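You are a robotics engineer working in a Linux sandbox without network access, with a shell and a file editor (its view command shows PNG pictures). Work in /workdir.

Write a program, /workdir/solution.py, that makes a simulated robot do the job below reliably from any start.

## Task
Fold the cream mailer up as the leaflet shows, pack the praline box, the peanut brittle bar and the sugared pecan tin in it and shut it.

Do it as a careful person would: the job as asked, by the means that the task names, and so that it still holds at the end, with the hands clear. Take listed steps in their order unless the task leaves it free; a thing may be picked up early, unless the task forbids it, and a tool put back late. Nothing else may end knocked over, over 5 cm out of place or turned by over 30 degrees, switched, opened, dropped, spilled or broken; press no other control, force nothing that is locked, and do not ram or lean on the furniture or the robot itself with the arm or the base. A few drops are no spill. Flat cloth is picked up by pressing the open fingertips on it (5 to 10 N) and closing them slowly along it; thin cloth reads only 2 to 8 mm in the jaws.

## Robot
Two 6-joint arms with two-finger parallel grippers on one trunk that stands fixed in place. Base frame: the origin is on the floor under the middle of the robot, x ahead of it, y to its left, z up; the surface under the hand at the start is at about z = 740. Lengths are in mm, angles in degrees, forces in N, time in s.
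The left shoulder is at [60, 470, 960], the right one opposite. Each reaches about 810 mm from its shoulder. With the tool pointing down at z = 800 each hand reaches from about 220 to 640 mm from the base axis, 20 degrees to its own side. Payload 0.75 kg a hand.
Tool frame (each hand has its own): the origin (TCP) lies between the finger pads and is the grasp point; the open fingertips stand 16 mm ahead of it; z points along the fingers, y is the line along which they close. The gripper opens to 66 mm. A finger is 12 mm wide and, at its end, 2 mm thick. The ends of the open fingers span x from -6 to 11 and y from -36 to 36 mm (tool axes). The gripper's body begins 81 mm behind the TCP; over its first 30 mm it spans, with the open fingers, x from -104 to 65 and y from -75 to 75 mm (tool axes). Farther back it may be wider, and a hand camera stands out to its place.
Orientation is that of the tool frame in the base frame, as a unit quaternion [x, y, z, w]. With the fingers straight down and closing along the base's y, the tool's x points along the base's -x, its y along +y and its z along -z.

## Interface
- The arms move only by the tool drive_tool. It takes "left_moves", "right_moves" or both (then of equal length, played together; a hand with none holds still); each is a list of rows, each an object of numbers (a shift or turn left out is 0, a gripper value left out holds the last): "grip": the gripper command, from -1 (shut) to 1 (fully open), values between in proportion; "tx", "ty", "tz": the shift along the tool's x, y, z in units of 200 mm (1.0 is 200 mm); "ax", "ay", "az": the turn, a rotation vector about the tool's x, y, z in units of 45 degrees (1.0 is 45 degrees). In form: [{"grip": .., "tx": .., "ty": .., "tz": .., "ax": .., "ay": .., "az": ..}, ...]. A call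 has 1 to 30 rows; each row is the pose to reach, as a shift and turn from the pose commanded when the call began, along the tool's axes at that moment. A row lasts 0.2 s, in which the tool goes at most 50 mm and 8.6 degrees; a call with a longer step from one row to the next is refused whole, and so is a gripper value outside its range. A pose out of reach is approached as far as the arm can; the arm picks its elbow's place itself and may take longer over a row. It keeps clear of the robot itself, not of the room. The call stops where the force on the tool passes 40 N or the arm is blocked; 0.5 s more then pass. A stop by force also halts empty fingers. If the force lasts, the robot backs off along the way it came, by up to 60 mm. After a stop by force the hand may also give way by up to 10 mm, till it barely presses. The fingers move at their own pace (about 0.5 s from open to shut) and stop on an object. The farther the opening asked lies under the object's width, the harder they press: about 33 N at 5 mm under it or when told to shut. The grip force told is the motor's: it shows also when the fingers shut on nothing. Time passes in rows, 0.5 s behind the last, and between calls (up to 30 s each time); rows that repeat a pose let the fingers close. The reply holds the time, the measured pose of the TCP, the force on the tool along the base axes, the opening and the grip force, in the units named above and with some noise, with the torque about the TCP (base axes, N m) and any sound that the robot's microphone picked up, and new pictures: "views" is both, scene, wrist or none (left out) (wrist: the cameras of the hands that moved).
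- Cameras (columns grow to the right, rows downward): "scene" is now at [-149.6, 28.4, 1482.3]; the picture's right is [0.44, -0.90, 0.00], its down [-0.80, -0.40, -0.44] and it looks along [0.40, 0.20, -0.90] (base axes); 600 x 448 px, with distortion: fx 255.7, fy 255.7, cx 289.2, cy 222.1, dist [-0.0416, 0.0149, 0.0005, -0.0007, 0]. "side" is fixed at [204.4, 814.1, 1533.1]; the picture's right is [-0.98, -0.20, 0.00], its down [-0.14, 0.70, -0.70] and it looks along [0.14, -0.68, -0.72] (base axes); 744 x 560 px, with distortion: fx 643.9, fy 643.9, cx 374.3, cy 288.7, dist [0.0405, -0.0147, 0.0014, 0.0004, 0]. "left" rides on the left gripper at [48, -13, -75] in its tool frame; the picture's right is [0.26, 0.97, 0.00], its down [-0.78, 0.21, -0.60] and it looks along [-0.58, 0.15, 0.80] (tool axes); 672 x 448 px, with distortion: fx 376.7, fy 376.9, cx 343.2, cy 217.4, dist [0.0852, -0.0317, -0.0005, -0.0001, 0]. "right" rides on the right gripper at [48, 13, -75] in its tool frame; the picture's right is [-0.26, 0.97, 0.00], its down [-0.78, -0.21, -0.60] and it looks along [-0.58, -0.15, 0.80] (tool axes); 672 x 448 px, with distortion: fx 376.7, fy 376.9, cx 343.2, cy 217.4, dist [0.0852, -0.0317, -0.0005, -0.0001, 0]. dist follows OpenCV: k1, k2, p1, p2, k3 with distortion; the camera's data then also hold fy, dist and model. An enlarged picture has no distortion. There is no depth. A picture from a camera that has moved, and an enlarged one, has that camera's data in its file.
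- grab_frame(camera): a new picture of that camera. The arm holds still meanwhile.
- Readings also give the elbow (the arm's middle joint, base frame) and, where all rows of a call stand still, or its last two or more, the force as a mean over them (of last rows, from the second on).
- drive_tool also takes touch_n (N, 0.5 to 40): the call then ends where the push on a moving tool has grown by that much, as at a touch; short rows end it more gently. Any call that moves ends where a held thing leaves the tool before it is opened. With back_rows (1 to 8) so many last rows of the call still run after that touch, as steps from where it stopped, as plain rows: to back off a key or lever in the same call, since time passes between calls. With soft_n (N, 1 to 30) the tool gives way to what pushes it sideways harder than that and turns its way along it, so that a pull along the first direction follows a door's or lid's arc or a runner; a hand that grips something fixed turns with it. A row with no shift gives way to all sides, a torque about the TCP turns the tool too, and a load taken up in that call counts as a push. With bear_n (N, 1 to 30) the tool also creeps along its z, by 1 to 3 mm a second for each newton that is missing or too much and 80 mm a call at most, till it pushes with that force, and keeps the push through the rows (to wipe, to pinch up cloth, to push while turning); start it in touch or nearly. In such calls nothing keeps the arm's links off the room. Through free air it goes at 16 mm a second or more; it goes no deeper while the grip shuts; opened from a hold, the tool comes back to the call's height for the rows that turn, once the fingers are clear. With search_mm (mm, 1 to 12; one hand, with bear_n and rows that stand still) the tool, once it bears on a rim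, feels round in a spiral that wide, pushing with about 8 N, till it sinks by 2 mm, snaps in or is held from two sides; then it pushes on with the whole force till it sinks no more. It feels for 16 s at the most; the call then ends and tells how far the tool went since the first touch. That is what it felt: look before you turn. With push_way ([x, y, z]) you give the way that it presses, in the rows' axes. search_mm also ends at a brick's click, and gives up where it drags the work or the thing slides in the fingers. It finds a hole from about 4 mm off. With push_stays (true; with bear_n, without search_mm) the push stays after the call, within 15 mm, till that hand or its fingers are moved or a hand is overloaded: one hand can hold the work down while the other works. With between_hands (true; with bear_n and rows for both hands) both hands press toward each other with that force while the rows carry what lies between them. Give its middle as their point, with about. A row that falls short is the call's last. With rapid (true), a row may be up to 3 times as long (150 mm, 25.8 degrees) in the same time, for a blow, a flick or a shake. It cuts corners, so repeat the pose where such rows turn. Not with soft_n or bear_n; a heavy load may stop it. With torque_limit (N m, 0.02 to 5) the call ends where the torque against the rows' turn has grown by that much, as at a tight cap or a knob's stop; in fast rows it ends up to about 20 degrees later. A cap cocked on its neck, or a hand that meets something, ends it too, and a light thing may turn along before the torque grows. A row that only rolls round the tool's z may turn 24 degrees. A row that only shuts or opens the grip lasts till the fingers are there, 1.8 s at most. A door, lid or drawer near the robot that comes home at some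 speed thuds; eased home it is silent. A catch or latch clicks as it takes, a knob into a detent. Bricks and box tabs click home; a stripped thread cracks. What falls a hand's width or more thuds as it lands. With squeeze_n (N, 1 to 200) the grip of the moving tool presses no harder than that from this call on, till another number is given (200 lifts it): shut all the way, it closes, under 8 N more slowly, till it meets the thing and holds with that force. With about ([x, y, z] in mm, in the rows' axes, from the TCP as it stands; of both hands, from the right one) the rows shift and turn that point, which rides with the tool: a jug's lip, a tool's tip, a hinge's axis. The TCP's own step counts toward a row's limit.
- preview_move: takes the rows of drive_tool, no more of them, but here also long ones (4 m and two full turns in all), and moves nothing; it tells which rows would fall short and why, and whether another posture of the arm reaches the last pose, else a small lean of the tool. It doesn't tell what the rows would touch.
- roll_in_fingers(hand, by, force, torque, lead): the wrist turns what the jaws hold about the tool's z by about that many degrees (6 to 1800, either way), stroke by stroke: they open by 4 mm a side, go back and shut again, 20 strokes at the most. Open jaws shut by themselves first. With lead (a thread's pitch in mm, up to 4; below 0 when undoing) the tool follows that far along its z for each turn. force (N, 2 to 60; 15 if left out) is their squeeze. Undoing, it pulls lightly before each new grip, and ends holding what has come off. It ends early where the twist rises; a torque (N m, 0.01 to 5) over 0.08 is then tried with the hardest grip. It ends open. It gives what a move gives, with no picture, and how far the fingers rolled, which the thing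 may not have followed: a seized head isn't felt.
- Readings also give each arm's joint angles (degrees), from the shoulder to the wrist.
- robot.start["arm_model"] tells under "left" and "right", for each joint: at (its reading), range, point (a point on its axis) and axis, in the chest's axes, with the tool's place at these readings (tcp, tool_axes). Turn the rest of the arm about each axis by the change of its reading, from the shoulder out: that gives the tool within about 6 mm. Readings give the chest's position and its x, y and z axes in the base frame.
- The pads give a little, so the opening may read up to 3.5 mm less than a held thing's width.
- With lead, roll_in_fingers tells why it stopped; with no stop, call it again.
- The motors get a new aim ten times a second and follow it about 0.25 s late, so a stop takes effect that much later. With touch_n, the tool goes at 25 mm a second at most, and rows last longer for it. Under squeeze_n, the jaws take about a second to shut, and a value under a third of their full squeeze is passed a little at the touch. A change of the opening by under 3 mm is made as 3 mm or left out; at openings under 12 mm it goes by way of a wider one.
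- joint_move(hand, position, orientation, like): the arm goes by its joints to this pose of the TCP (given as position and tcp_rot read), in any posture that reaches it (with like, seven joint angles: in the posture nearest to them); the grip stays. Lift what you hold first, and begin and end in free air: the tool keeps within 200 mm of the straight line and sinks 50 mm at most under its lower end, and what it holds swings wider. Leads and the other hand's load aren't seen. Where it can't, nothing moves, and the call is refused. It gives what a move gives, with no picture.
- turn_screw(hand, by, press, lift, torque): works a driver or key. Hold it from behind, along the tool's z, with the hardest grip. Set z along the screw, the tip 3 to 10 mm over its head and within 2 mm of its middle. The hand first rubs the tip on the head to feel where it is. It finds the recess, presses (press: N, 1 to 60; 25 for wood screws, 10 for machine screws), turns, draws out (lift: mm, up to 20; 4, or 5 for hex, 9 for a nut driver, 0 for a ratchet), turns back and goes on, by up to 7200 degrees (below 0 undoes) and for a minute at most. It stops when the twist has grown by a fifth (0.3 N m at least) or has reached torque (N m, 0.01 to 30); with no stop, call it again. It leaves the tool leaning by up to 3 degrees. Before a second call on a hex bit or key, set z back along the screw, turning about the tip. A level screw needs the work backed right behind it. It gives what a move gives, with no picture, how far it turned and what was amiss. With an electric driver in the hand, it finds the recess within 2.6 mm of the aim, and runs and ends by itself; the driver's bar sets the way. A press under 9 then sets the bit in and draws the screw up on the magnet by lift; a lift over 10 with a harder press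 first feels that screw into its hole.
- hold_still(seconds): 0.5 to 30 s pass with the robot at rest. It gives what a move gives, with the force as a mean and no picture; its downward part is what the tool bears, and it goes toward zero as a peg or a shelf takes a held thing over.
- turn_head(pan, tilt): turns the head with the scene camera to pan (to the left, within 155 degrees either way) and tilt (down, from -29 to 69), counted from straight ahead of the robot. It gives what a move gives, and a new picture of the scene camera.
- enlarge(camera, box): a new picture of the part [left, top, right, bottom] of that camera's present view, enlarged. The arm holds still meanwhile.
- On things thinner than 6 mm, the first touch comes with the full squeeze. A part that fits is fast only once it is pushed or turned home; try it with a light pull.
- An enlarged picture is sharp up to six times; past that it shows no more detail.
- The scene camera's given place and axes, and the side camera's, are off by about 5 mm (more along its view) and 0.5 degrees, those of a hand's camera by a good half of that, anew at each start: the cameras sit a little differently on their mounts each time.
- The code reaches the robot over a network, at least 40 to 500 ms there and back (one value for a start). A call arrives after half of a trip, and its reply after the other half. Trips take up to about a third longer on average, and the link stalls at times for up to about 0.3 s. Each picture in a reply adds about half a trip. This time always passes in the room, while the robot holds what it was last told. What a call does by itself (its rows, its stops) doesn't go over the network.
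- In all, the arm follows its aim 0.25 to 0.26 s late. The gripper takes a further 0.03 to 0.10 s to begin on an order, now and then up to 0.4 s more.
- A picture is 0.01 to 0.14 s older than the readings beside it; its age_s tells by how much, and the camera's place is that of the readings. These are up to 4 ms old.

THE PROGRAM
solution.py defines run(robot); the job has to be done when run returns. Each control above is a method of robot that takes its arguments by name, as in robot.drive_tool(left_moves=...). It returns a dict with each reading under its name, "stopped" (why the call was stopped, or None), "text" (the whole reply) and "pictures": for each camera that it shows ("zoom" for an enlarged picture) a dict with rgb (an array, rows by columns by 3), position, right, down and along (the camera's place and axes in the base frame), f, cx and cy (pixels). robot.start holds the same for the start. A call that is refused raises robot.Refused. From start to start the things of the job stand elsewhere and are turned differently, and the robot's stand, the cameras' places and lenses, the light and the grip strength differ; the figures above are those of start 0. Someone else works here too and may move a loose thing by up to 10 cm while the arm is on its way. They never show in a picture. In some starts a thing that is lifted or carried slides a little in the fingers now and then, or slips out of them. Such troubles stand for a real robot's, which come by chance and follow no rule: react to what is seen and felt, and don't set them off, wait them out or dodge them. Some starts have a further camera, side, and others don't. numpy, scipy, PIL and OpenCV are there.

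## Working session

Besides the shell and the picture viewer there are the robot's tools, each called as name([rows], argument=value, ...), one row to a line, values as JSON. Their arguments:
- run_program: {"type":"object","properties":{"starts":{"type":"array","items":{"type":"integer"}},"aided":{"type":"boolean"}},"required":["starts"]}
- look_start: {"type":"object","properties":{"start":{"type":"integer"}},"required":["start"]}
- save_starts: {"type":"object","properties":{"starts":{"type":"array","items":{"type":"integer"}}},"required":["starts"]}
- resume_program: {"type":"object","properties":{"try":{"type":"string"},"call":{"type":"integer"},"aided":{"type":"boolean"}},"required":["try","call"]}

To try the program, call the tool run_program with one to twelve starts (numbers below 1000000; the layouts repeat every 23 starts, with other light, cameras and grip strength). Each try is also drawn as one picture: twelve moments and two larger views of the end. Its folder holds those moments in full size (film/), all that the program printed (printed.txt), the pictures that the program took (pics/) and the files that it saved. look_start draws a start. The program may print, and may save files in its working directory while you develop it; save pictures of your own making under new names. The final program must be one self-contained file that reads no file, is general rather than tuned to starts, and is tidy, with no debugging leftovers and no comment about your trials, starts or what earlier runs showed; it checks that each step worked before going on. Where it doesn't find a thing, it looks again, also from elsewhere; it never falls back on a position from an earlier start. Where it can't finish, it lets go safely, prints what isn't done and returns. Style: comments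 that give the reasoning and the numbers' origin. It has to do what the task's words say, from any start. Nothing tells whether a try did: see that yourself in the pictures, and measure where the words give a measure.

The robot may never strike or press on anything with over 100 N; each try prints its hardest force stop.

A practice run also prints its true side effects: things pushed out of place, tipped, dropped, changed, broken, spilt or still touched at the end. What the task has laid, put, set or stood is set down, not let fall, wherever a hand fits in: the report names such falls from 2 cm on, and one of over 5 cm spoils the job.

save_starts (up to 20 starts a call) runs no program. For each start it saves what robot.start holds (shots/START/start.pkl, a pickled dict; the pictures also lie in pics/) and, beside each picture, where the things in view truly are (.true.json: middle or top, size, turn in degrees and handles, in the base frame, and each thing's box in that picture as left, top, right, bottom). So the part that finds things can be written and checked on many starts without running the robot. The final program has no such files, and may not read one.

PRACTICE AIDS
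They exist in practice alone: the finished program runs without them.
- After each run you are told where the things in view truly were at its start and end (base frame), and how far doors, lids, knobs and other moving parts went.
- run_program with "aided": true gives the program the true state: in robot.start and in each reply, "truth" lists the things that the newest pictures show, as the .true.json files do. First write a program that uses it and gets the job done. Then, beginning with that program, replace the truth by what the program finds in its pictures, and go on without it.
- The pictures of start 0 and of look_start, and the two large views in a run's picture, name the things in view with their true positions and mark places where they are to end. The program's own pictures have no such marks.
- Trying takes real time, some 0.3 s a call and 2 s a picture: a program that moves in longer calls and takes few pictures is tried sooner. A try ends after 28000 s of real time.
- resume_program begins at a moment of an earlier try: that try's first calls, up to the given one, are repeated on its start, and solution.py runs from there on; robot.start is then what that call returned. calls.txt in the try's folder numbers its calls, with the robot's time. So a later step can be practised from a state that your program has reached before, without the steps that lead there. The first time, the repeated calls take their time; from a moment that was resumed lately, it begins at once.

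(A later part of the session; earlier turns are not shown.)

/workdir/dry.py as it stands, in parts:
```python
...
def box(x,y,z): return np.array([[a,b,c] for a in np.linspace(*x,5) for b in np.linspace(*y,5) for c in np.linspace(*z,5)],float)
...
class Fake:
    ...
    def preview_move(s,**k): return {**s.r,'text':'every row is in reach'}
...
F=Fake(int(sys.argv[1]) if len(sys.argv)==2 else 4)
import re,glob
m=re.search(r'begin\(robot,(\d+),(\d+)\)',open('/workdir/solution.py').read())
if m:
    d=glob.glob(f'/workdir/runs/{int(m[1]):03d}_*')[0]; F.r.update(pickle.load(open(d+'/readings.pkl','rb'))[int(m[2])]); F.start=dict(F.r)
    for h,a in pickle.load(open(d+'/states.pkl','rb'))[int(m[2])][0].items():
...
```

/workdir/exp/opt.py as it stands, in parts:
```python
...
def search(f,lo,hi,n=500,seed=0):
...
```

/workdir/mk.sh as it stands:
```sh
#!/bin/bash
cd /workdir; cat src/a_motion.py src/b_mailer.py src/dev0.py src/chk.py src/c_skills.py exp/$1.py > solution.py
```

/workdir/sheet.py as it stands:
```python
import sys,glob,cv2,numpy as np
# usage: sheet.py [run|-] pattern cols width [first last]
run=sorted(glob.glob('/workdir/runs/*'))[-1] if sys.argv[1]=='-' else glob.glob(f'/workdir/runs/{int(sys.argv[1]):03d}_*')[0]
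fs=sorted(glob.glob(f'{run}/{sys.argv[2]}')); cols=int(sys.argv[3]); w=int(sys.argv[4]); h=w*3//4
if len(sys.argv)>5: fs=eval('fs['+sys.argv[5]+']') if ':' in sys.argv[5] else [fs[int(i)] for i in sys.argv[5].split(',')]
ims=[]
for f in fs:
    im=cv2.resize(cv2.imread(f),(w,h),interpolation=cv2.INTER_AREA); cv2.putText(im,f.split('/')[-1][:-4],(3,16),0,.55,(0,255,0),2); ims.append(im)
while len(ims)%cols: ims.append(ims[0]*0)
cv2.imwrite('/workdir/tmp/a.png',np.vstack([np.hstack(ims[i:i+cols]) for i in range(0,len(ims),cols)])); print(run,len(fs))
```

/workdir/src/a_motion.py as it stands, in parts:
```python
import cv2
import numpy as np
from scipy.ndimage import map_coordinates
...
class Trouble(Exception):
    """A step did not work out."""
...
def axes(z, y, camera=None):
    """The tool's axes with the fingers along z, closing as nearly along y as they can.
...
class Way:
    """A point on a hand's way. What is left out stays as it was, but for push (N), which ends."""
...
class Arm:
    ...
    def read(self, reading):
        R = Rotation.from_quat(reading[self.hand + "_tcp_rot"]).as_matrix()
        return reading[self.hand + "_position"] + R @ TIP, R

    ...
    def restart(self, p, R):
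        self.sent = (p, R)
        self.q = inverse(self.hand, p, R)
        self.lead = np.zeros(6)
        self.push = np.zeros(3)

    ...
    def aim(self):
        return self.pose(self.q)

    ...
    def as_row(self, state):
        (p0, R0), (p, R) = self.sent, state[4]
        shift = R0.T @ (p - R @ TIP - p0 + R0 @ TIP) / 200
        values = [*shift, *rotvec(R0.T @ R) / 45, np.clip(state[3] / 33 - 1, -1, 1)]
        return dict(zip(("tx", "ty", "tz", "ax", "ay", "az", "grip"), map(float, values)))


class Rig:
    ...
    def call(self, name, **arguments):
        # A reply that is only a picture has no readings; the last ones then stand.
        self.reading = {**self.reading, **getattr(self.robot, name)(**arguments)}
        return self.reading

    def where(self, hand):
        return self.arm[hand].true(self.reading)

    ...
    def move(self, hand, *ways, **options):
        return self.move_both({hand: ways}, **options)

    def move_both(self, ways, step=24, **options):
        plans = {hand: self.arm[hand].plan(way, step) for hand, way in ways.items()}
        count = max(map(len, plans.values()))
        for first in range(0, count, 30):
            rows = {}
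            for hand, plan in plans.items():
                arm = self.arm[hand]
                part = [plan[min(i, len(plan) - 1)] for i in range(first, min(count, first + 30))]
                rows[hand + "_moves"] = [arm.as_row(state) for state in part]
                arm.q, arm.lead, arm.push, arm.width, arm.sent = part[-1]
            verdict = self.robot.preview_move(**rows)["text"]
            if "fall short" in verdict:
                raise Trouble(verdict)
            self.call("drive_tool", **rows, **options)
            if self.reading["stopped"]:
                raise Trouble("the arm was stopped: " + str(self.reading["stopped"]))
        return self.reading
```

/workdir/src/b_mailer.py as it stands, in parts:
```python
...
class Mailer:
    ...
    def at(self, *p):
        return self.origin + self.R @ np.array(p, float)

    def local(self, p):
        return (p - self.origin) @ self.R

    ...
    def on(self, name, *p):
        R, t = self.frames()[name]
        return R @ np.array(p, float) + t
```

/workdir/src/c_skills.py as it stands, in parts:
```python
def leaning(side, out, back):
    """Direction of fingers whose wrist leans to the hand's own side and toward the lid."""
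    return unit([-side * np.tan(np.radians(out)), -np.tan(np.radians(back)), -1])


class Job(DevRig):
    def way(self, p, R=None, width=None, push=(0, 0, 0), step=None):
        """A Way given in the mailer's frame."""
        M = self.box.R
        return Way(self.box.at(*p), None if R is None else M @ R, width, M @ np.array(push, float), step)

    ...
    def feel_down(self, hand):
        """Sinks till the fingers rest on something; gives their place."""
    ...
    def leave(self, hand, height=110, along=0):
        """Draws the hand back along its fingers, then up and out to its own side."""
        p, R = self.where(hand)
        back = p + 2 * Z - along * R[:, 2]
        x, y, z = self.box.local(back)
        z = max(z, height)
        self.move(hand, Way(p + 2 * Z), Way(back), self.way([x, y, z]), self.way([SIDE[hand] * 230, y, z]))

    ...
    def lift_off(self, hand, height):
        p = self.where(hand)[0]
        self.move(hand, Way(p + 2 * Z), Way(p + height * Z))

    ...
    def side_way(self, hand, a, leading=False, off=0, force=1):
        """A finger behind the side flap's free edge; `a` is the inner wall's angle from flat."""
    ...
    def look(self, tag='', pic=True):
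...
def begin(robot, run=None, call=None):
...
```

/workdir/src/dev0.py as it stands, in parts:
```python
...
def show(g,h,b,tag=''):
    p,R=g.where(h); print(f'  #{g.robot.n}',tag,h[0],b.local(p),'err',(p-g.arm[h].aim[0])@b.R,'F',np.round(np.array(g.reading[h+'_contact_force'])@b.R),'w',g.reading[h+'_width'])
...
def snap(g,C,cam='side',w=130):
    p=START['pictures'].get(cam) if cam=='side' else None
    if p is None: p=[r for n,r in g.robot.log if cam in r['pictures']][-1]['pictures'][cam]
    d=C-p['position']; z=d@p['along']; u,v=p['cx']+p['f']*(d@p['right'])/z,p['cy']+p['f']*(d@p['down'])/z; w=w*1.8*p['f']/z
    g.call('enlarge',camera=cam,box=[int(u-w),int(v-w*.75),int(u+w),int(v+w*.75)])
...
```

```bash
cd /workdir && cat > exp/e23.py <<'E'
def run(robot):
    g=begin(robot,45,283)
    print(g.reading.get('taken'))
    hand='right'
    R=g.box.R@axes(leaning(1,0,-8),X,Y)
    g.move(hand,Way(g.box.at(90,-5,85),R,0),Way(),Way(g.box.at(90,-5,72)))
    p=g.feel_down(hand); print(g.box.local(p))
    for f in (4,8,14,20):
        g.move(hand,Way(p,push=-f*Z),Way(push=-f*Z)); print(g.reading['text'][-200:].replace('\n','|') if f==20 else '')
        g.call('grab_frame',camera=hand); g.look(f,False); show(g,hand,g.box)
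    g.lift_off(hand,30); g.look('off')
    g.move(hand,g.way([20,-10,100],axes(leaning(1,20,-8),X,Y),66))
    g.lift_off('left',5); g.leave('left',110,30)
    g.move(hand,g.way([200,-10,100]))
    snap(g,g.box.at(80,0,30),w=45)
    g.call('grab_frame',camera='scene'); snap(g,g.box.at(0,0,30),'scene',w=100)
E
./mk.sh e23; python3 dry.py
```

```text
Traceback (most recent call last):
  File "/workdir/dry.py", line 37, in <module>
    with contextlib.redirect_stdout(io.StringIO()): f(F)
                                                    ~^^^
  File "/workdir/solution.py", line 839, in run
    g.lift_off('left',5); g.leave('left',110,30)
                          ~~~~~~~^^^^^^^^^^^^^^^
  File "/workdir/solution.py", line 537, in leave
    self.move(hand, Way(p + 2 * Z), Way(back), self.way([x, y, z]), self.way([SIDE[hand] * 230, y, z]))
    ~~~~~~~~~^^^^^^^^^^^^^^^^^^^^^^^^^^^^^^^^^^^^^^^^^^^^^^^^^^^^^^^^^^^^^^^^^^^^^^^^^^^^^^^^^^^^^^^^^^
  File "/workdir/solution.py", line 258, in move
    return self.move_both({hand: ways}, **options)
           ~~~~~~~~~~~~~~^^^^^^^^^^^^^^^^^^^^^^^^^
  File "/workdir/solution.py", line 261, in move_both
    plans = {hand: self.arm[hand].plan(way, step) for hand, way in ways.items()}
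                   ~~~~~~~~~~~~~~~~~~~^^^^^^^^^^^
  File "/workdir/solution.py", line 209, in plan
    raise Trouble(f"the {self.hand} arm does not reach {np.round(p + t * shift)}, joints {np.round(new)}")
<run_path>.Trouble: the left arm does not reach [382. 202. 850.], joints [  24.   16.  117.   48.   46. -184.]
```

resume_program(try="045_start4", call=283, aided=true)

```text
start 4: the program crashed; ended at 366 s after 23 calls; force stops 0; side effects: none; picture: runs/046_start4/film.png
truly, at the start (base frame, mm): cream mailer middle [353.0, -24.0, 741.0], turned -94.0 degrees; praline box middle [559.0, 249.0, 748.0], turned 8.0 degrees; cream mailer inside top [357.0, -25.0, 743.0], turned -94.0 degrees; peanut brittle bar middle [391.0, -324.0, 748.0], turned 33.0 degrees; sugared pecan tin middle [629.0, -235.0, 748.0], turned 49.0 degrees; cream mailer right outer wall middle [345.0, -149.0, 741.0], turned to -0.0 degrees (shut 90.0, open 0.0); cream mailer right wall top middle [343.0, -184.0, 741.0], turned to -0.0 degrees (shut 90.0, open 0.0); cream mailer right front ear middle [273.0, -128.0, 741.0], turned to -0.0 degrees (shut 90.0, open 0.0); cream mailer right inner wall middle [341.0, -218.0, 741.0], turned to -0.0 degrees (shut 90.0, open 0.0); cream mailer right back ear middle [420.0, -138.0, 741.0], turned to 0.0 degrees (shut 90.0, open 0.0); cream mailer left front ear middle [287.0, 89.0, 741.0], turned to -0.0 degrees (shut 90.0, open 0.0); cream mailer front wall middle [278.0, -20.0, 741.0], turned to -0.0 degrees (shut 90.0, open 0.0); cream mailer left outer wall middle [361.0, 100.0, 741.0], turned to -0.0 degrees (shut 90.0, open 0.0); cream mailer left wall top middle [363.0, 135.0, 741.0], turned to -0.0 degrees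 (shut 90.0, open 0.0); cream mailer back wall middle [429.0, -29.0, 741.0], turned to -0.0 degrees (shut 90.0, open 0.0); cream mailer left inner wall middle [366.0, 169.0, 741.0], turned to -0.0 degrees (shut 90.0, open 0.0)
truly, at the end (base frame, mm): cream mailer middle [374.0, -3.0, 741.0], turned -93.0 degrees; praline box middle [559.0, 249.0, 748.0], turned 8.0 degrees; cream mailer inside top [378.0, -3.0, 743.0], turned -93.0 degrees; peanut brittle bar middle [391.0, -324.0, 748.0], turned 33.0 degrees; sugared pecan tin middle [629.0, -235.0, 748.0], turned 49.0 degrees; cream mailer front wall middle [327.0, 0.0, 772.0], turned to 82.9 degrees (shut 90.0, open 0.0); cream mailer back wall middle [431.0, -6.0, 771.0], turned to 66.8 degrees (shut 90.0, open 0.0); cream mailer right inner wall middle [371.0, -73.0, 787.0], turned to 81.3 degrees (shut 90.0, open 0.0); cream mailer right wall top middle [369.0, -98.0, 807.0], turned to 56.3 degrees (shut 90.0, open 0.0); cream mailer left front ear middle [332.0, 109.0, 771.0], turned to -1.1 degrees (shut 90.0, open 0.0); cream mailer right front ear middle [341.0, -91.0, 773.0], turned to 88.4 degrees (shut 90.0, open 0.0); cream mailer left outer wall middle [381.0, 122.0, 742.0], turned to 0.2 degrees (shut 90.0, open 0.0); cream mailer left back ear middle [436.0, 103.0, 769.0], turned to -1.1 degrees (shut 90.0, open 0.0); cream mailer right outer wall middle [369.0, -98.0, 773.0], turned to 85.7 degrees (shut 90.0, open 0.0); cream mailer lid middle [459.0, -7.0, 839.0], turned to 0.6 degrees (shut 90.0, open 0.0); cream mailer right back ear middle [408.0, -95.0, 776.0], turned to 87.3 degrees (shut 90.0, open 0.0)
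truly, parts that move: cream mailer right outer wall turns from 90 (shut) to 0 (open) degrees: -0 at the start, -0 to 90.4 on the way, 85.7 at the end; cream mailer right wall top turns from 90 (shut) to 0 (open) degrees: -0 at the start, -0 to 94.3 on the way, 56.3 at the end; cream mailer right front ear turns from 90 (shut) to 0 (open) degrees: -0 at the start, -0 to 90.3 on the way, 88.4 at the end; cream mailer right inner wall turns from 90 (shut) to 0 (open) degrees: -0 at the start, -0 to 109.8 on the way, 81.3 at the end; cream mailer right back ear turns from 90 (shut) to 0 (open) degrees: 0 at the start, 0 to 90.1 on the way, 87.3 at the end; cream mailer left front ear turns from 90 (shut) to 0 (open) degrees: -0 at the start, -1.1 to -0 on the way, -1.1 at the end; cream mailer front wall turns from 90 (shut) to 0 (open) degrees: -0 at the start, -0 to 83.3 on the way, 82.9 at the end; cream mailer left outer wall turns from 90 (shut) to 0 (open) degrees: -0 at the start, -0 to 0.2 on the way, 0.2 at the end

[89.3 -4.6 66.8]

  #290 4 t355 [372.8  -5.6] -93.0  f=83 b=67 ro=90 rT=70 ri=109 rfe=89 rbe=89
  #290  r [90.5 -4.7 66.8] err [ 1.2 -0.2  0.1] F [1. 0. 3.] w 0.0

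  #293 8 t356 [372.8  -5.6] -93.0  f=83 b=67 ro=90 rT=70 ri=109 rfe=89 rbe=89
  #293  r [90.5 -4.8 66.7] err [ 1.2 -0.2 -0. ] F [-0.  1.  4.] w 0.0

  #296 14 t358 [372.8  -5.6] -93.0  f=83 b=67 ro=90 rT=70 ri=109 rfe=89 rbe=89
  #296  r [90.6 -4.8 66.5] err [ 1.3 -0.2 -0.2] F [-0. -0. 10.] w 0.0
t joints allow a turn about the tool's z of: [290.0, -50.0]|chest position: [-0.2, 0.0, 960.0]|chest axes: [[1.0, 0.0, 0.0003], [0.0, 1.0, -0.0001], [-0.0003, 0.0001, 1.0]]|head pan, tilt: [0.0, 55.0]
  #299 20 t359 [372.8  -5.6] -93.0  f=83 b=67 ro=90 rT=70 ri=109 rfe=89 rbe=89
  #299  r [90.6 -4.7 66.4] err [ 1.3 -0.1 -0.3] F [ 2. -1. 15.] w 0.0
  #302 off t362 [372.8  -5.6] -93.0  f=83 b=67 ro=90 rT=70 ri=109 rfe=89 rbe=89
Traceback (most recent call last):
  File "solution.py", line 839, in run
    g.lift_off('left',5); g.leave('left',110,30)
                          ~~~~~~~^^^^^^^^^^^^^^^
  File "solution.py", line 537, in leave
    self.move(hand, Way(p + 2 * Z), Way(back), self.way([x, y, z]), self.way([SIDE[hand] * 230, y, z]))
    ~~~~~~~~~^^^^^^^^^^^^^^^^^^^^^^^^^^^^^^^^^^^^^^^^^^^^^^^^^^^^^^^^^^^^^^^^^^^^^^^^^^^^^^^^^^^^^^^^^^
  File "solution.py", line 258, in move
    return self.move_both({hand: ways}, **options)
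           ~~~~~~~~~~~~~~^^^^^^^^^^^^^^^^^^^^^^^^^
  File "solution.py", line 261, in move_both
    plans = {hand: self.arm[hand].plan(way, step) for hand, way in ways.items()}
                   ~~~~~~~~~~~~~~~~~~~^^^^^^^^^^^
  File "solution.py", line 209, in plan
    raise Trouble(f"the {self.hand} arm does not reach {np.round(p + t * shift)}, joints {np.round(new)}")
<run_path>.Trouble: the left arm does not reach [384. 203. 850.], joints [  24.   16.  117.   48.   46. -184.]
```

```bash
cd /workdir && python3 - <<'E'
import pickle,cv2
R=pickle.load(open('/workdir/runs/046_start4/readings.pkl','rb'))
for n in R:
    if n>=300: print(n,R[n]['t'],[(t['name'][13:],t['now']) for t in R[n]['truth'] if 'now' in t and 'right' in t['name'] and 'wall' in t['name']],R[n]['left_position'],R[n]['right_position'],R[n]['text'][:60].replace('\n','|'))
im=cv2.imread('/workdir/runs/046_start4/film.png'); cv2.imwrite('/workdir/tmp/a.png',im[600:])
E
tail -8 runs/046_start4/calls.txt; ls runs/046_start4/film
```

```text
301 361.7 [('right wall top', 69.6), ('right inner wall', 108.7), ('right outer wall', 89.7)] [370.8, 20.2, 754.0] [360.9, -100.2, 851.7] t: 361.7|left_position: [370.8, 20.2, 754.0]|left_tcp_rot: [
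302 361.7 [('right wall top', 69.6), ('right inner wall', 108.7), ('right outer wall', 89.7)] [370.8, 20.2, 754.0] [360.9, -100.2, 851.7] taken
304 363.8 [('right wall top', 69.6), ('right inner wall', 108.6), ('right outer wall', 89.7)] [371.9, 21.9, 753.7] [360.1, -38.7, 851.8] t: 363.8|left_position: [371.9, 21.9, 753.7]|left_tcp_rot: [
306 365.6 [('right wall top', 68.4), ('right inner wall', 105.3), ('right outer wall', 89.5)] [371.3, 24.0, 754.6] [360.3, -36.7, 851.9] t: 365.6|left_position: [371.3, 24.0, 754.6]|left_tcp_rot: [
299 359.4 s grab_frame
300 359.5 s preview_move
301 361.7 s drive_tool
302 361.8 s grab_frame
303 362.0 s preview_move
304 363.8 s drive_tool
305 364.0 s preview_move
306 365.6 s drive_tool
00_317s.png
01_317s.png
02_334s.png
03_334s.png
04_334s.png
05_351s.png
06_351s.png
07_362s.png
08_362s.png
09_362s.png
10_366s.png
11_366s.png
```

View /workdir/tmp/a.png

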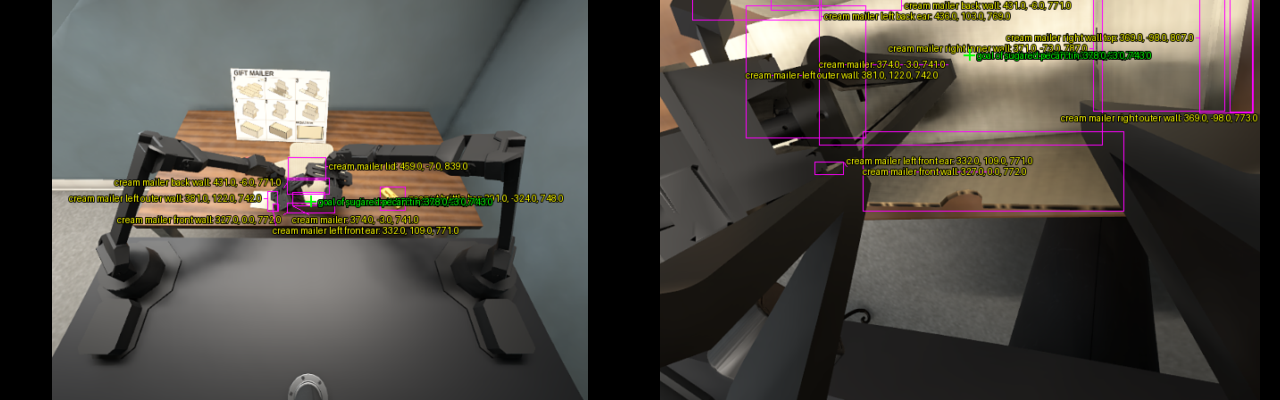

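```bash
cd /workdir && cat >> src/dev0.py <<'E'
def handsnap(g,h,C,w=25):
    p=g.call('grab_frame',camera=h)['pictures'][h]
    d=C-p['position']; z=d@p['along']; u,v=p['cx']+p['f']*(d@p['right'])/z,p['cy']+p['f']*(d@p['down'])/z; w=max(w*p['f']/z,56)
    u=np.clip(u,w,671-w); v=np.clip(v,w*.75,447-w*.75)
    g.call('enlarge',camera=h,box=[int(u-w),int(v-w*.75),int(u+w),int(v+w*.75)])
E
cat > exp/e23.py <<'E'
def run(robot):
    g=begin(robot,45,273)
    hand='right'
    C=g.box.at(80,0,10)
    handsnap(g,'left',C)
    for a in (250,256,262,266,270):
        g.move(hand,g.side_way(hand,a,True)); handsnap(g,'left',C); g.look(a,False); show(g,hand,g.box)
    g.move(hand, Way(g.box.at(90, -18, 20), width=0), Way(), Way()); g.look('sq',False); handsnap(g,'left',C)
    g.move(hand, Way(width=40), Way(), Way(), Way(g.arm[hand].aim[0] + 80 * Z)); g.look('off',False); handsnap(g,'left',C)
E
./mk.sh e23; python3 dry.py 2>&1 | tail -3
```

```text
dry ok
```

resume_program(try="045_start4", call=273, aided=true)

```text
start 4: the program crashed; ended at 353 s after 20 calls; force stops 0; side effects: gift box is still touched; gift box right inner is still touched; picture: runs/047_start4/film.png
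truly, at the start (base frame, mm): cream mailer middle [353.0, -24.0, 741.0], turned -94.0 degrees; praline box middle [559.0, 249.0, 748.0], turned 8.0 degrees; cream mailer inside top [357.0, -25.0, 743.0], turned -94.0 degrees; peanut brittle bar middle [391.0, -324.0, 748.0], turned 33.0 degrees; sugared pecan tin middle [629.0, -235.0, 748.0], turned 49.0 degrees; cream mailer right outer wall middle [345.0, -149.0, 741.0], turned to -0.0 degrees (shut 90.0, open 0.0); cream mailer right wall top middle [343.0, -184.0, 741.0], turned to -0.0 degrees (shut 90.0, open 0.0); cream mailer right front ear middle [273.0, -128.0, 741.0], turned to -0.0 degrees (shut 90.0, open 0.0); cream mailer right inner wall middle [341.0, -218.0, 741.0], turned to -0.0 degrees (shut 90.0, open 0.0); cream mailer right back ear middle [420.0, -138.0, 741.0], turned to 0.0 degrees (shut 90.0, open 0.0); cream mailer left front ear middle [287.0, 89.0, 741.0], turned to -0.0 degrees (shut 90.0, open 0.0); cream mailer front wall middle [278.0, -20.0, 741.0], turned to -0.0 degrees (shut 90.0, open 0.0); cream mailer left outer wall middle [361.0, 100.0, 741.0], turned to -0.0 degrees (shut 90.0, open 0.0); cream mailer left wall top middle [363.0, 135.0, 741.0], turned to -0.0 degrees (shut 90.0, open 0.0); cream mailer back wall middle [429.0, -29.0, 741.0], turned to -0.0 degrees (shut 90.0, open 0.0); cream mailer left inner wall middle [366.0, 169.0, 741.0], turned to -0.0 degrees (shut 90.0, open 0.0)
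truly, at the end (base frame, mm): cream mailer middle [372.0, -7.0, 741.0], turned -93.0 degrees; praline box middle [559.0, 249.0, 748.0], turned 8.0 degrees; cream mailer inside top [376.0, -8.0, 743.0], turned -93.0 degrees; peanut brittle bar middle [391.0, -324.0, 748.0], turned 33.0 degrees; sugared pecan tin middle [629.0, -235.0, 748.0], turned 49.0 degrees; cream mailer right front ear middle [339.0, -96.0, 773.0], turned to 89.3 degrees (shut 90.0, open 0.0); cream mailer right inner wall middle [368.0, -94.0, 776.0], turned to 109.4 degrees (shut 90.0, open 0.0); cream mailer right outer wall middle [368.0, -101.0, 773.0], turned to 89.8 degrees (shut 90.0, open 0.0); cream mailer right wall top middle [368.0, -97.0, 806.0], turned to 69.4 degrees (shut 90.0, open 0.0); cream mailer front wall middle [325.0, -5.0, 772.0], turned to 82.9 degrees (shut 90.0, open 0.0); cream mailer right back ear middle [406.0, -99.0, 776.0], turned to 89.3 degrees (shut 90.0, open 0.0); cream mailer back wall middle [429.0, -10.0, 771.0], turned to 66.7 degrees (shut 90.0, open 0.0); cream mailer left front ear middle [330.0, 104.0, 771.0], turned to -1.1 degrees (shut 90.0, open 0.0); cream mailer left outer wall middle [378.0, 118.0, 742.0], turned to 0.2 degrees (shut 90.0, open 0.0); cream mailer left back ear middle [434.0, 99.0, 769.0], turned to -1.1 degrees (shut 90.0, open 0.0); cream mailer lid middle [458.0, -11.0, 839.0], turned to 0.6 degrees (shut 90.0, open 0.0)
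truly, parts that move: cream mailer right outer wall turns from 90 (shut) to 0 (open) degrees: -0 at the start, -0 to 90.4 on the way, 89.8 at the end; cream mailer right wall top turns from 90 (shut) to 0 (open) degrees: -0 at the start, -0 to 94.3 on the way, 69.4 at the end; cream mailer right front ear turns from 90 (shut) to 0 (open) degrees: -0 at the start, -0 to 90.2 on the way, 89.3 at the end; cream mailer right inner wall turns from 90 (shut) to 0 (open) degrees: -0 at the start, -0 to 109.4 on the way, 109.4 at the end; cream mailer right back ear turns from 90 (shut) to 0 (open) degrees: 0 at the start, 0 to 90.1 on the way, 89.3 at the end; cream mailer left front ear turns from 90 (shut) to 0 (open) degrees: -0 at the start, -1.1 to -0 on the way, -1.1 at the end; cream mailer front wall turns from 90 (shut) to 0 (open) degrees: -0 at the start, -0 to 83.3 on the way, 82.9 at the end; cream mailer left outer wall turns from 90 (shut) to 0 (open) degrees: -0 at the start, -0 to 0.2 on the way, 0.2 at the end
  #279 250 t346 [372.8  -4.8] -93.4  f=83 b=67 ro=89 rT=94 ri=68 rfe=89 rbe=89
  #279  r [ 84.1 -18.1  22.5] err [ 0.5 -0.1 -1. ] F [-6.  2.  3.] w 27.0
  #283 256 t348 [372.1  -6.5] -93.0  f=83 b=67 ro=89 rT=93 ri=70 rfe=89 rbe=89
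  #283  r [ 84.2 -18.5  22.4] err [-1.5 -0.5  0.3] F [-11.   4.  -3.] w 22.9
  #287 262 t349 [372.2  -6.7] -93.0  f=83 b=67 ro=89 rT=73 ri=98 rfe=89 rbe=89
  #287  r [ 87.4 -18.3  23.8] err [-0.6 -0.3  2.7] F [-5.  2.  2.] w 15.5
  #291 266 t351 [372.2  -7.1] -92.8  f=83 b=67 ro=89 rT=74 ri=98 rfe=89 rbe=89
  #291  r [ 88.5 -18.3  23.8] err [-1.  -0.3  2.9] F [-6.  2.  0.] w 15.2
Traceback (most recent call last):
  File "solution.py", line 838, in run
    g.move(hand,g.side_way(hand,a,True)); handsnap(g,'left',C); g.look(a,False); show(g,hand,g.box)
    ~~~~~~^^^^^^^^^^^^^^^^^^^^^^^^^^^^^^
  File "solution.py", line 258, in move
    return self.move_both({hand: ways}, **options)
           ~~~~~~~~~~~~~~^^^^^^^^^^^^^^^^^^^^^^^^^
  File "solution.py", line 275, in move_both
    raise Trouble("the arm was stopped: " + str(self.reading["stopped"]))
<run_path>.Trouble: the arm was stopped: stopped in row 1 (right hand): the held thing left the tool; the commanded pose is now the measured one
```

```bash
cd /workdir && python3 sheet.py - 'pics/*zoom.png' 3 450
```

```text
/workdir/runs/047_start4 5
```

View /workdir/tmp/a.png

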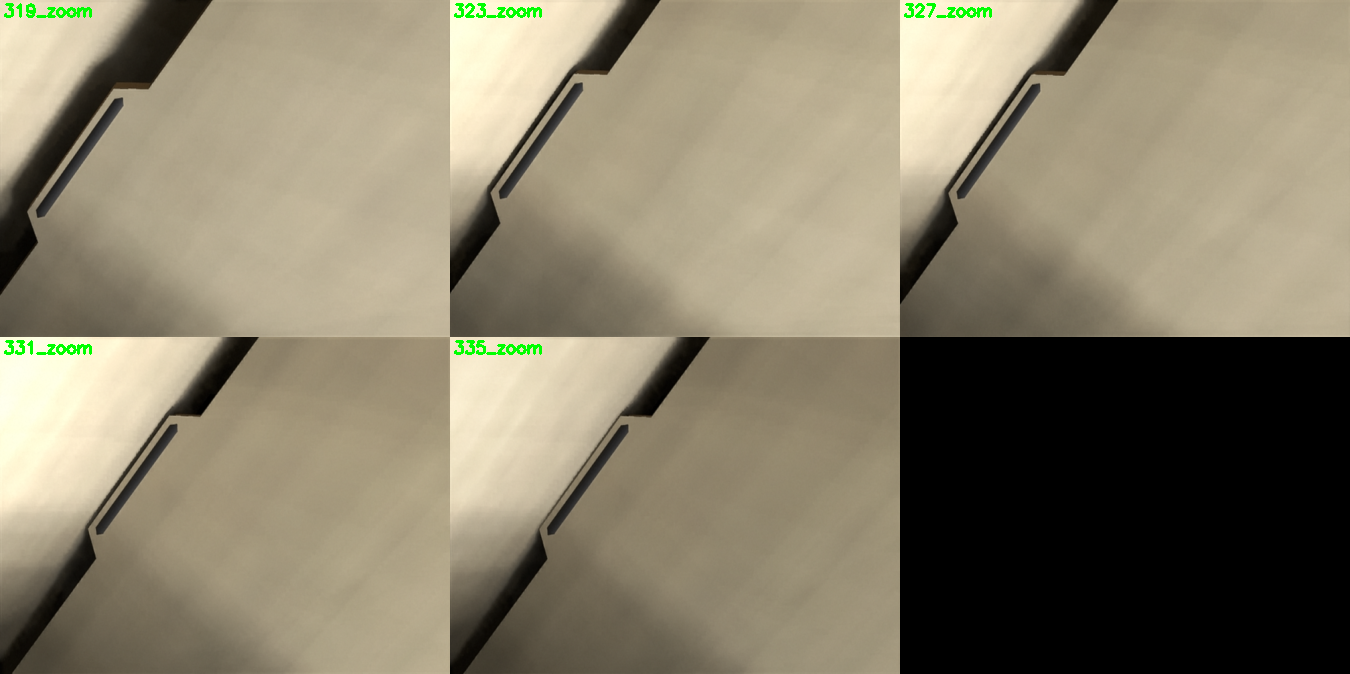

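```bash
cd /workdir && python3 - <<'E'
s=open('src/a_motion.py').read()
a=s.index("        for first in range(0, count, 30):"); b=s.index("        return self.reading\n",a)
s=s[:a]+'''        first = 0
        while first < count:
            rows = {}
            for hand, plan in plans.items():
                arm = self.arm[hand]
                part = [plan[min(i, len(plan) - 1)] for i in range(first, min(count, first + 30))]
                rows[hand + "_moves"] = [arm.as_row(state) for state in part]
                arm.q, arm.lead, arm.push, arm.width, arm.sent = part[-1]
            verdict = self.robot.preview_move(**rows)["text"]
            if "fall short" in verdict:
                raise Trouble(verdict)
            stop = self.call("drive_tool", **rows, **options)["stopped"]
            if not stop:
                first += 30
                continue
            for hand in plans:
                self.arm[hand].restart(*self.arm[hand].read(self.reading))
            # Card that yields between the fingers is reported as lost; the way then goes on.
            if "left the tool" not in stop:
                raise Trouble("the arm was stopped: " + stop)
            print('   slip', stop[:40])
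            first += max(int(re.search(r"row (\\d+)", stop)[1]) - 1, 0)
'''+s[b:]
s=s.replace("import cv2\n","import re\n\nimport cv2\n",1)
open('src/a_motion.py','w').write(s)
E
cat > exp/e23.py <<'E'
def run(robot):
    g=begin(robot,45,279)
    hand='right'
    C=g.box.at(80,0,10)
    def st(tag):
        handsnap(g,'left',C); g.call('grab_frame',camera=hand); g.look(tag,False); show(g,hand,g.box); a=g.box.angles; print('   total',a['right outer'],a['right top'],a['right inner'])
    st('sq')
    R=g.box.R@axes(leaning(1,-4,-8),X,Y)
    g.move(hand,Way(width=20),Way(),Way(g.box.at(91,-18,12),R,step=6),Way()); st('low')
    g.move(hand,Way(width=0),Way(),Way(),Way()); st('sq low')
    g.move(hand,Way(g.where(hand)[0],push=-8*Z),Way(push=-8*Z)); st('down')
    g.move(hand,Way(g.where(hand)[0]),Way(width=30),Way(),Way(),Way(g.box.at(91,-18,90))); st('off')
    R=g.box.R@axes(leaning(1,0,-8),X,Y)
    g.move(hand,Way(g.box.at(86,-5,85),R,0),Way(),Way(g.box.at(86,-5,72)))
    p=g.feel_down(hand)
    g.move(hand,Way(p,push=-14*Z),Way(push=-14*Z)); st('top')
    g.lift_off(hand,30); g.lift_off('left',8); g.call('hold_still',seconds=3); st('free')
E
./mk.sh e23; python3 dry.py 2>&1 | tail -3
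```

```text
dry ok
```

resume_program(try="045_start4", call=279, aided=true)

```text
start 4: the program ran to its end; ended at 372 s after 40 calls; force stops 0; side effects: none; picture: runs/048_start4/film.png
truly, at the start (base frame, mm): cream mailer middle [353.0, -24.0, 741.0], turned -94.0 degrees; praline box middle [559.0, 249.0, 748.0], turned 8.0 degrees; cream mailer inside top [357.0, -25.0, 743.0], turned -94.0 degrees; peanut brittle bar middle [391.0, -324.0, 748.0], turned 33.0 degrees; sugared pecan tin middle [629.0, -235.0, 748.0], turned 49.0 degrees; cream mailer right outer wall middle [345.0, -149.0, 741.0], turned to -0.0 degrees (shut 90.0, open 0.0); cream mailer right wall top middle [343.0, -184.0, 741.0], turned to -0.0 degrees (shut 90.0, open 0.0); cream mailer right front ear middle [273.0, -128.0, 741.0], turned to -0.0 degrees (shut 90.0, open 0.0); cream mailer right inner wall middle [341.0, -218.0, 741.0], turned to -0.0 degrees (shut 90.0, open 0.0); cream mailer right back ear middle [420.0, -138.0, 741.0], turned to 0.0 degrees (shut 90.0, open 0.0); cream mailer left front ear middle [287.0, 89.0, 741.0], turned to -0.0 degrees (shut 90.0, open 0.0); cream mailer front wall middle [278.0, -20.0, 741.0], turned to -0.0 degrees (shut 90.0, open 0.0); cream mailer left outer wall middle [361.0, 100.0, 741.0], turned to -0.0 degrees (shut 90.0, open 0.0); cream mailer left wall top middle [363.0, 135.0, 741.0], turned to -0.0 degrees (shut 90.0, open 0.0); cream mailer back wall middle [429.0, -29.0, 741.0], turned to -0.0 degrees (shut 90.0, open 0.0); cream mailer left inner wall middle [366.0, 169.0, 741.0], turned to -0.0 degrees (shut 90.0, open 0.0)
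truly, at the end (base frame, mm): cream mailer middle [372.0, -6.0, 741.0], turned -93.0 degrees; praline box middle [559.0, 249.0, 748.0], turned 8.0 degrees; cream mailer inside top [376.0, -6.0, 743.0], turned -93.0 degrees; peanut brittle bar middle [391.0, -324.0, 748.0], turned 33.0 degrees; sugared pecan tin middle [629.0, -235.0, 748.0], turned 49.0 degrees; cream mailer front wall middle [324.0, -3.0, 772.0], turned to 81.9 degrees (shut 90.0, open 0.0); cream mailer right inner wall middle [367.0, -107.0, 804.0], turned to 65.4 degrees (shut 90.0, open 0.0); cream mailer back wall middle [429.0, -9.0, 771.0], turned to 66.7 degrees (shut 90.0, open 0.0); cream mailer right wall top middle [365.0, -137.0, 794.0], turned to 50.6 degrees (shut 90.0, open 0.0); cream mailer right front ear middle [338.0, -96.0, 774.0], turned to 83.4 degrees (shut 90.0, open 0.0); cream mailer right back ear middle [406.0, -101.0, 776.0], turned to 81.5 degrees (shut 90.0, open 0.0); cream mailer right outer wall middle [366.0, -119.0, 766.0], turned to 51.7 degrees (shut 90.0, open 0.0); cream mailer left front ear middle [330.0, 105.0, 771.0], turned to -1.1 degrees (shut 90.0, open 0.0); cream mailer right lid wing middle [451.0, -115.0, 838.0], turned to 0.1 degrees (shut 90.0, open 0.0); cream mailer left back ear middle [434.0, 100.0, 769.0], turned to -1.1 degrees (shut 90.0, open 0.0); cream mailer left outer wall middle [379.0, 119.0, 742.0], turned to 0.2 degrees (shut 90.0, open 0.0)
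truly, parts that move: cream mailer right outer wall turns from 90 (shut) to 0 (open) degrees: -0 at the start, -0 to 90.4 on the way, 51.7 at the end; cream mailer right wall top turns from 90 (shut) to 0 (open) degrees: -0 at the start, -0 to 94.3 on the way, 50.6 at the end; cream mailer right front ear turns from 90 (shut) to 0 (open) degrees: -0 at the start, -0 to 97.6 on the way, 83.4 at the end; cream mailer right inner wall turns from 90 (shut) to 0 (open) degrees: -0 at the start, -0 to 111.1 on the way, 65.4 at the end; cream mailer right back ear turns from 90 (shut) to 0 (open) degrees: 0 at the start, 0 to 89.9 on the way, 81.5 at the end; cream mailer left front ear turns from 90 (shut) to 0 (open) degrees: -0 at the start, -1.1 to -0 on the way, -1.1 at the end; cream mailer front wall turns from 90 (shut) to 0 (open) degrees: -0 at the start, -0 to 82.9 on the way, 81.9 at the end; cream mailer left outer wall turns from 90 (shut) to 0 (open) degrees: -0 at the start, -0 to 0.2 on the way, 0.2 at the end
  #282 sq t348 [372.8  -5.6] -93.0  f=83 b=67 ro=90 rT=70 ri=110 rfe=89 rbe=89
  #282  r [ 88.3 -18.6  25.1] err [-0.9 -0.   5.1] F [10. -7. 10.] w 8.1
   total 90.0 70.3 109.8
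  #287 low t350 [372.9  -5.6] -93.0  f=83 b=67 ro=90 rT=70 ri=109 rfe=89 rbe=89
  #287  r [ 90.9 -17.5  12.7] err [-0.1  0.5  0.7] F [ 6. -3.  2.] w 20.4
   total 89.8 69.5 109.0
  #292 sq low t352 [372.6  -6.5] -93.0  f=83 b=67 ro=90 rT=69 ri=111 rfe=90 rbe=90
  #292  r [ 89.3 -17.7  12.9] err [-1.7  0.3  0.9] F [ 5. -3.  2.] w 8.5
   total 90.4 68.9 111.1
  #297 down t354 [372.6  -6.5] -93.0  f=83 b=67 ro=90 rT=69 ri=111 rfe=90 rbe=90
  #297  r [ 89.4 -17.7  12.9] err [ 0.1 -0.  -0. ] F [2. 0. 4.] w 8.5
   total 90.3 69.1 111.0
  #302 off t358 [372.5  -6.4] -93.1  f=82 b=67 ro=52 rT=50 ri=65 rfe=83 rbe=82
  #302  r [ 90.3 -18.5  89.9] err [-0.7 -0.5 -0.1] F [ 0. -1. -4.] w 30.3
   total 51.8 50.1 65.1
  #311 top t363 [372.7  -6.5] -93.0  f=82 b=67 ro=55 rT=51 ri=67 rfe=98 rbe=82
  #311  r [83.5 -6.2 66.3] err [ 0.2  0.  -0. ] F [-3.  0. 12.] w 0.0
   total 55.2 51.3 66.6
  #319 free t371 [372.1  -6. ] -93.0  f=82 b=67 ro=52 rT=51 ri=65 rfe=83 rbe=82
  #319  r [82.8 -5.3 99. ] err [-0.8  0.9  2.7] F [-1.  0. -2.] w 0.0
   total 51.7 50.6 65.4
```

```bash
cd /workdir && python3 sheet.py - 'pics/*zoom.png' 2 672 0,1,2,4; cp tmp/a.png tmp/b.png; python3 sheet.py - 'pics/*left.png' 2 672 1,4
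```

```text
/workdir/runs/048_start4 4
/workdir/runs/048_start4 2
```

View /workdir/tmp/b.png

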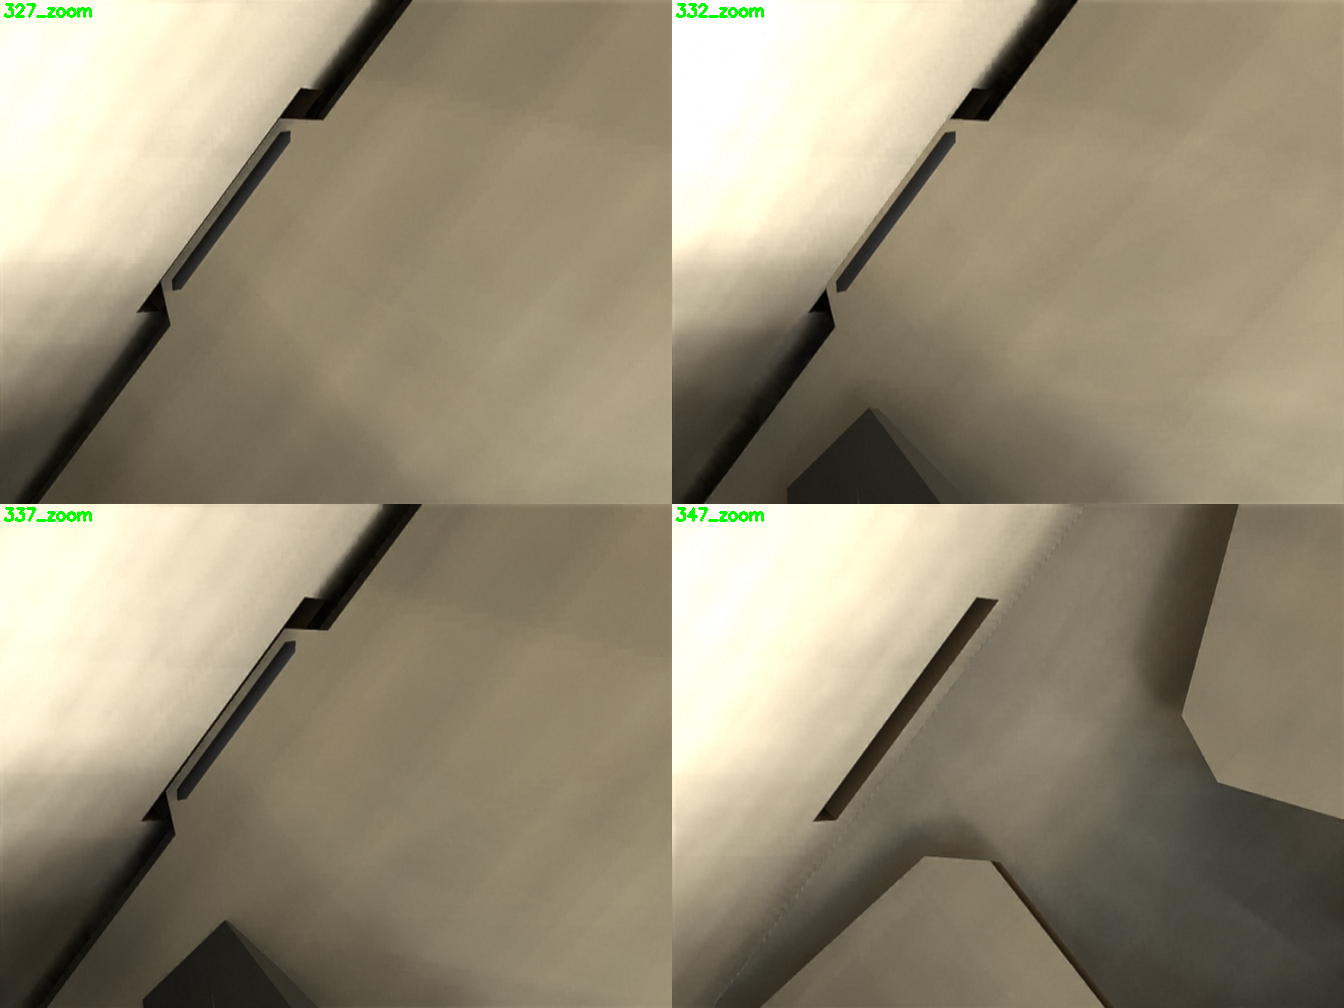

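View /workdir/tmp/a.png

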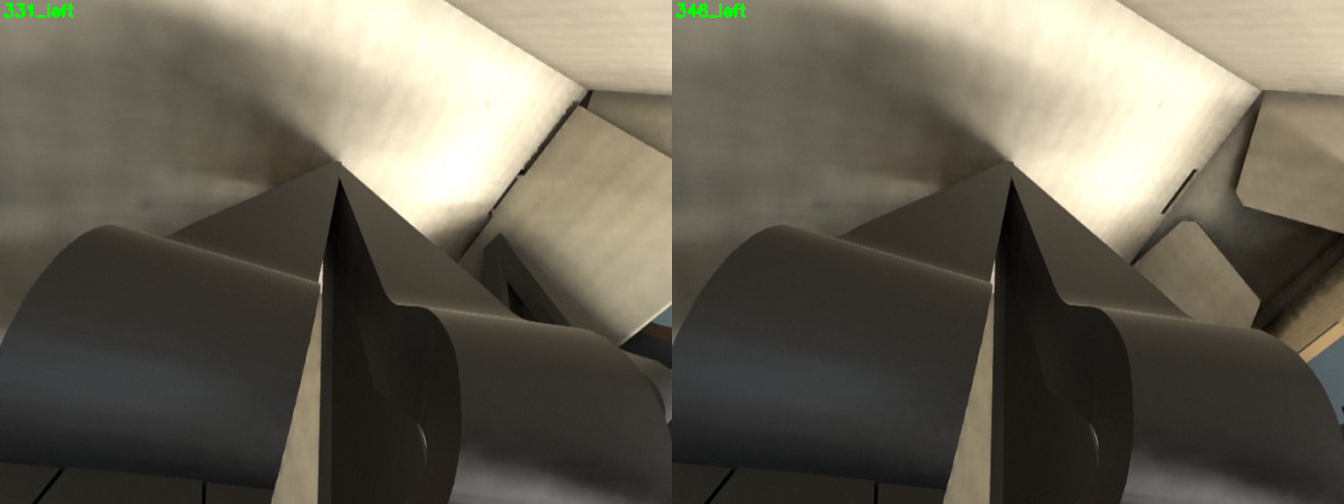

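```bash
cd /workdir
cat > exp/e23.py <<'E'
def run(robot):
    g=begin(robot,45,273)
    hand='right'
    C=g.box.at(80,0,10)
    def st(tag):
        handsnap(g,'left',C); g.call('grab_frame',camera=hand); g.look(tag,False); show(g,hand,g.box); a=g.box.angles; print('   total',a['right outer'],a['right top'],a['right inner'],g.reading['right_grasp_force'])
    R=g.box.R@axes(leaning(1,-1,-8),X,Y)
    g.move(hand,Way(g.box.at(89.5,-18,25),R,0,step=2),Way(),Way(),Way(),squeeze_n=12); st('sq')
    p=g.where(hand)[0]
    for f in (8,14,20,26):
        g.move(hand,Way(p,push=-f*Z),Way(push=-f*Z),Way(push=-f*Z)); st(f)
        if g.box.local(g.where(hand)[0])[2]<15: break
    g.move(hand,Way(g.where(hand)[0]),Way(width=30),Way(),Way(),Way(g.box.at(91,-18,90)),squeeze_n=200); st('off')
    R=g.box.R@axes(leaning(1,0,-8),X,Y)
    g.move(hand,Way(g.box.at(86,-5,85),R,0),Way(),Way(g.box.at(86,-5,72)))
    p=g.feel_down(hand)
    for f in (10,20): g.move(hand,Way(p,push=-f*Z),Way(push=-f*Z)); st('top')
    g.lift_off(hand,30); g.lift_off('left',8); g.call('hold_still',seconds=3); st('free')
E
./mk.sh e23; python3 dry.py 2>&1 | tail -3
```

```text
dry ok
```

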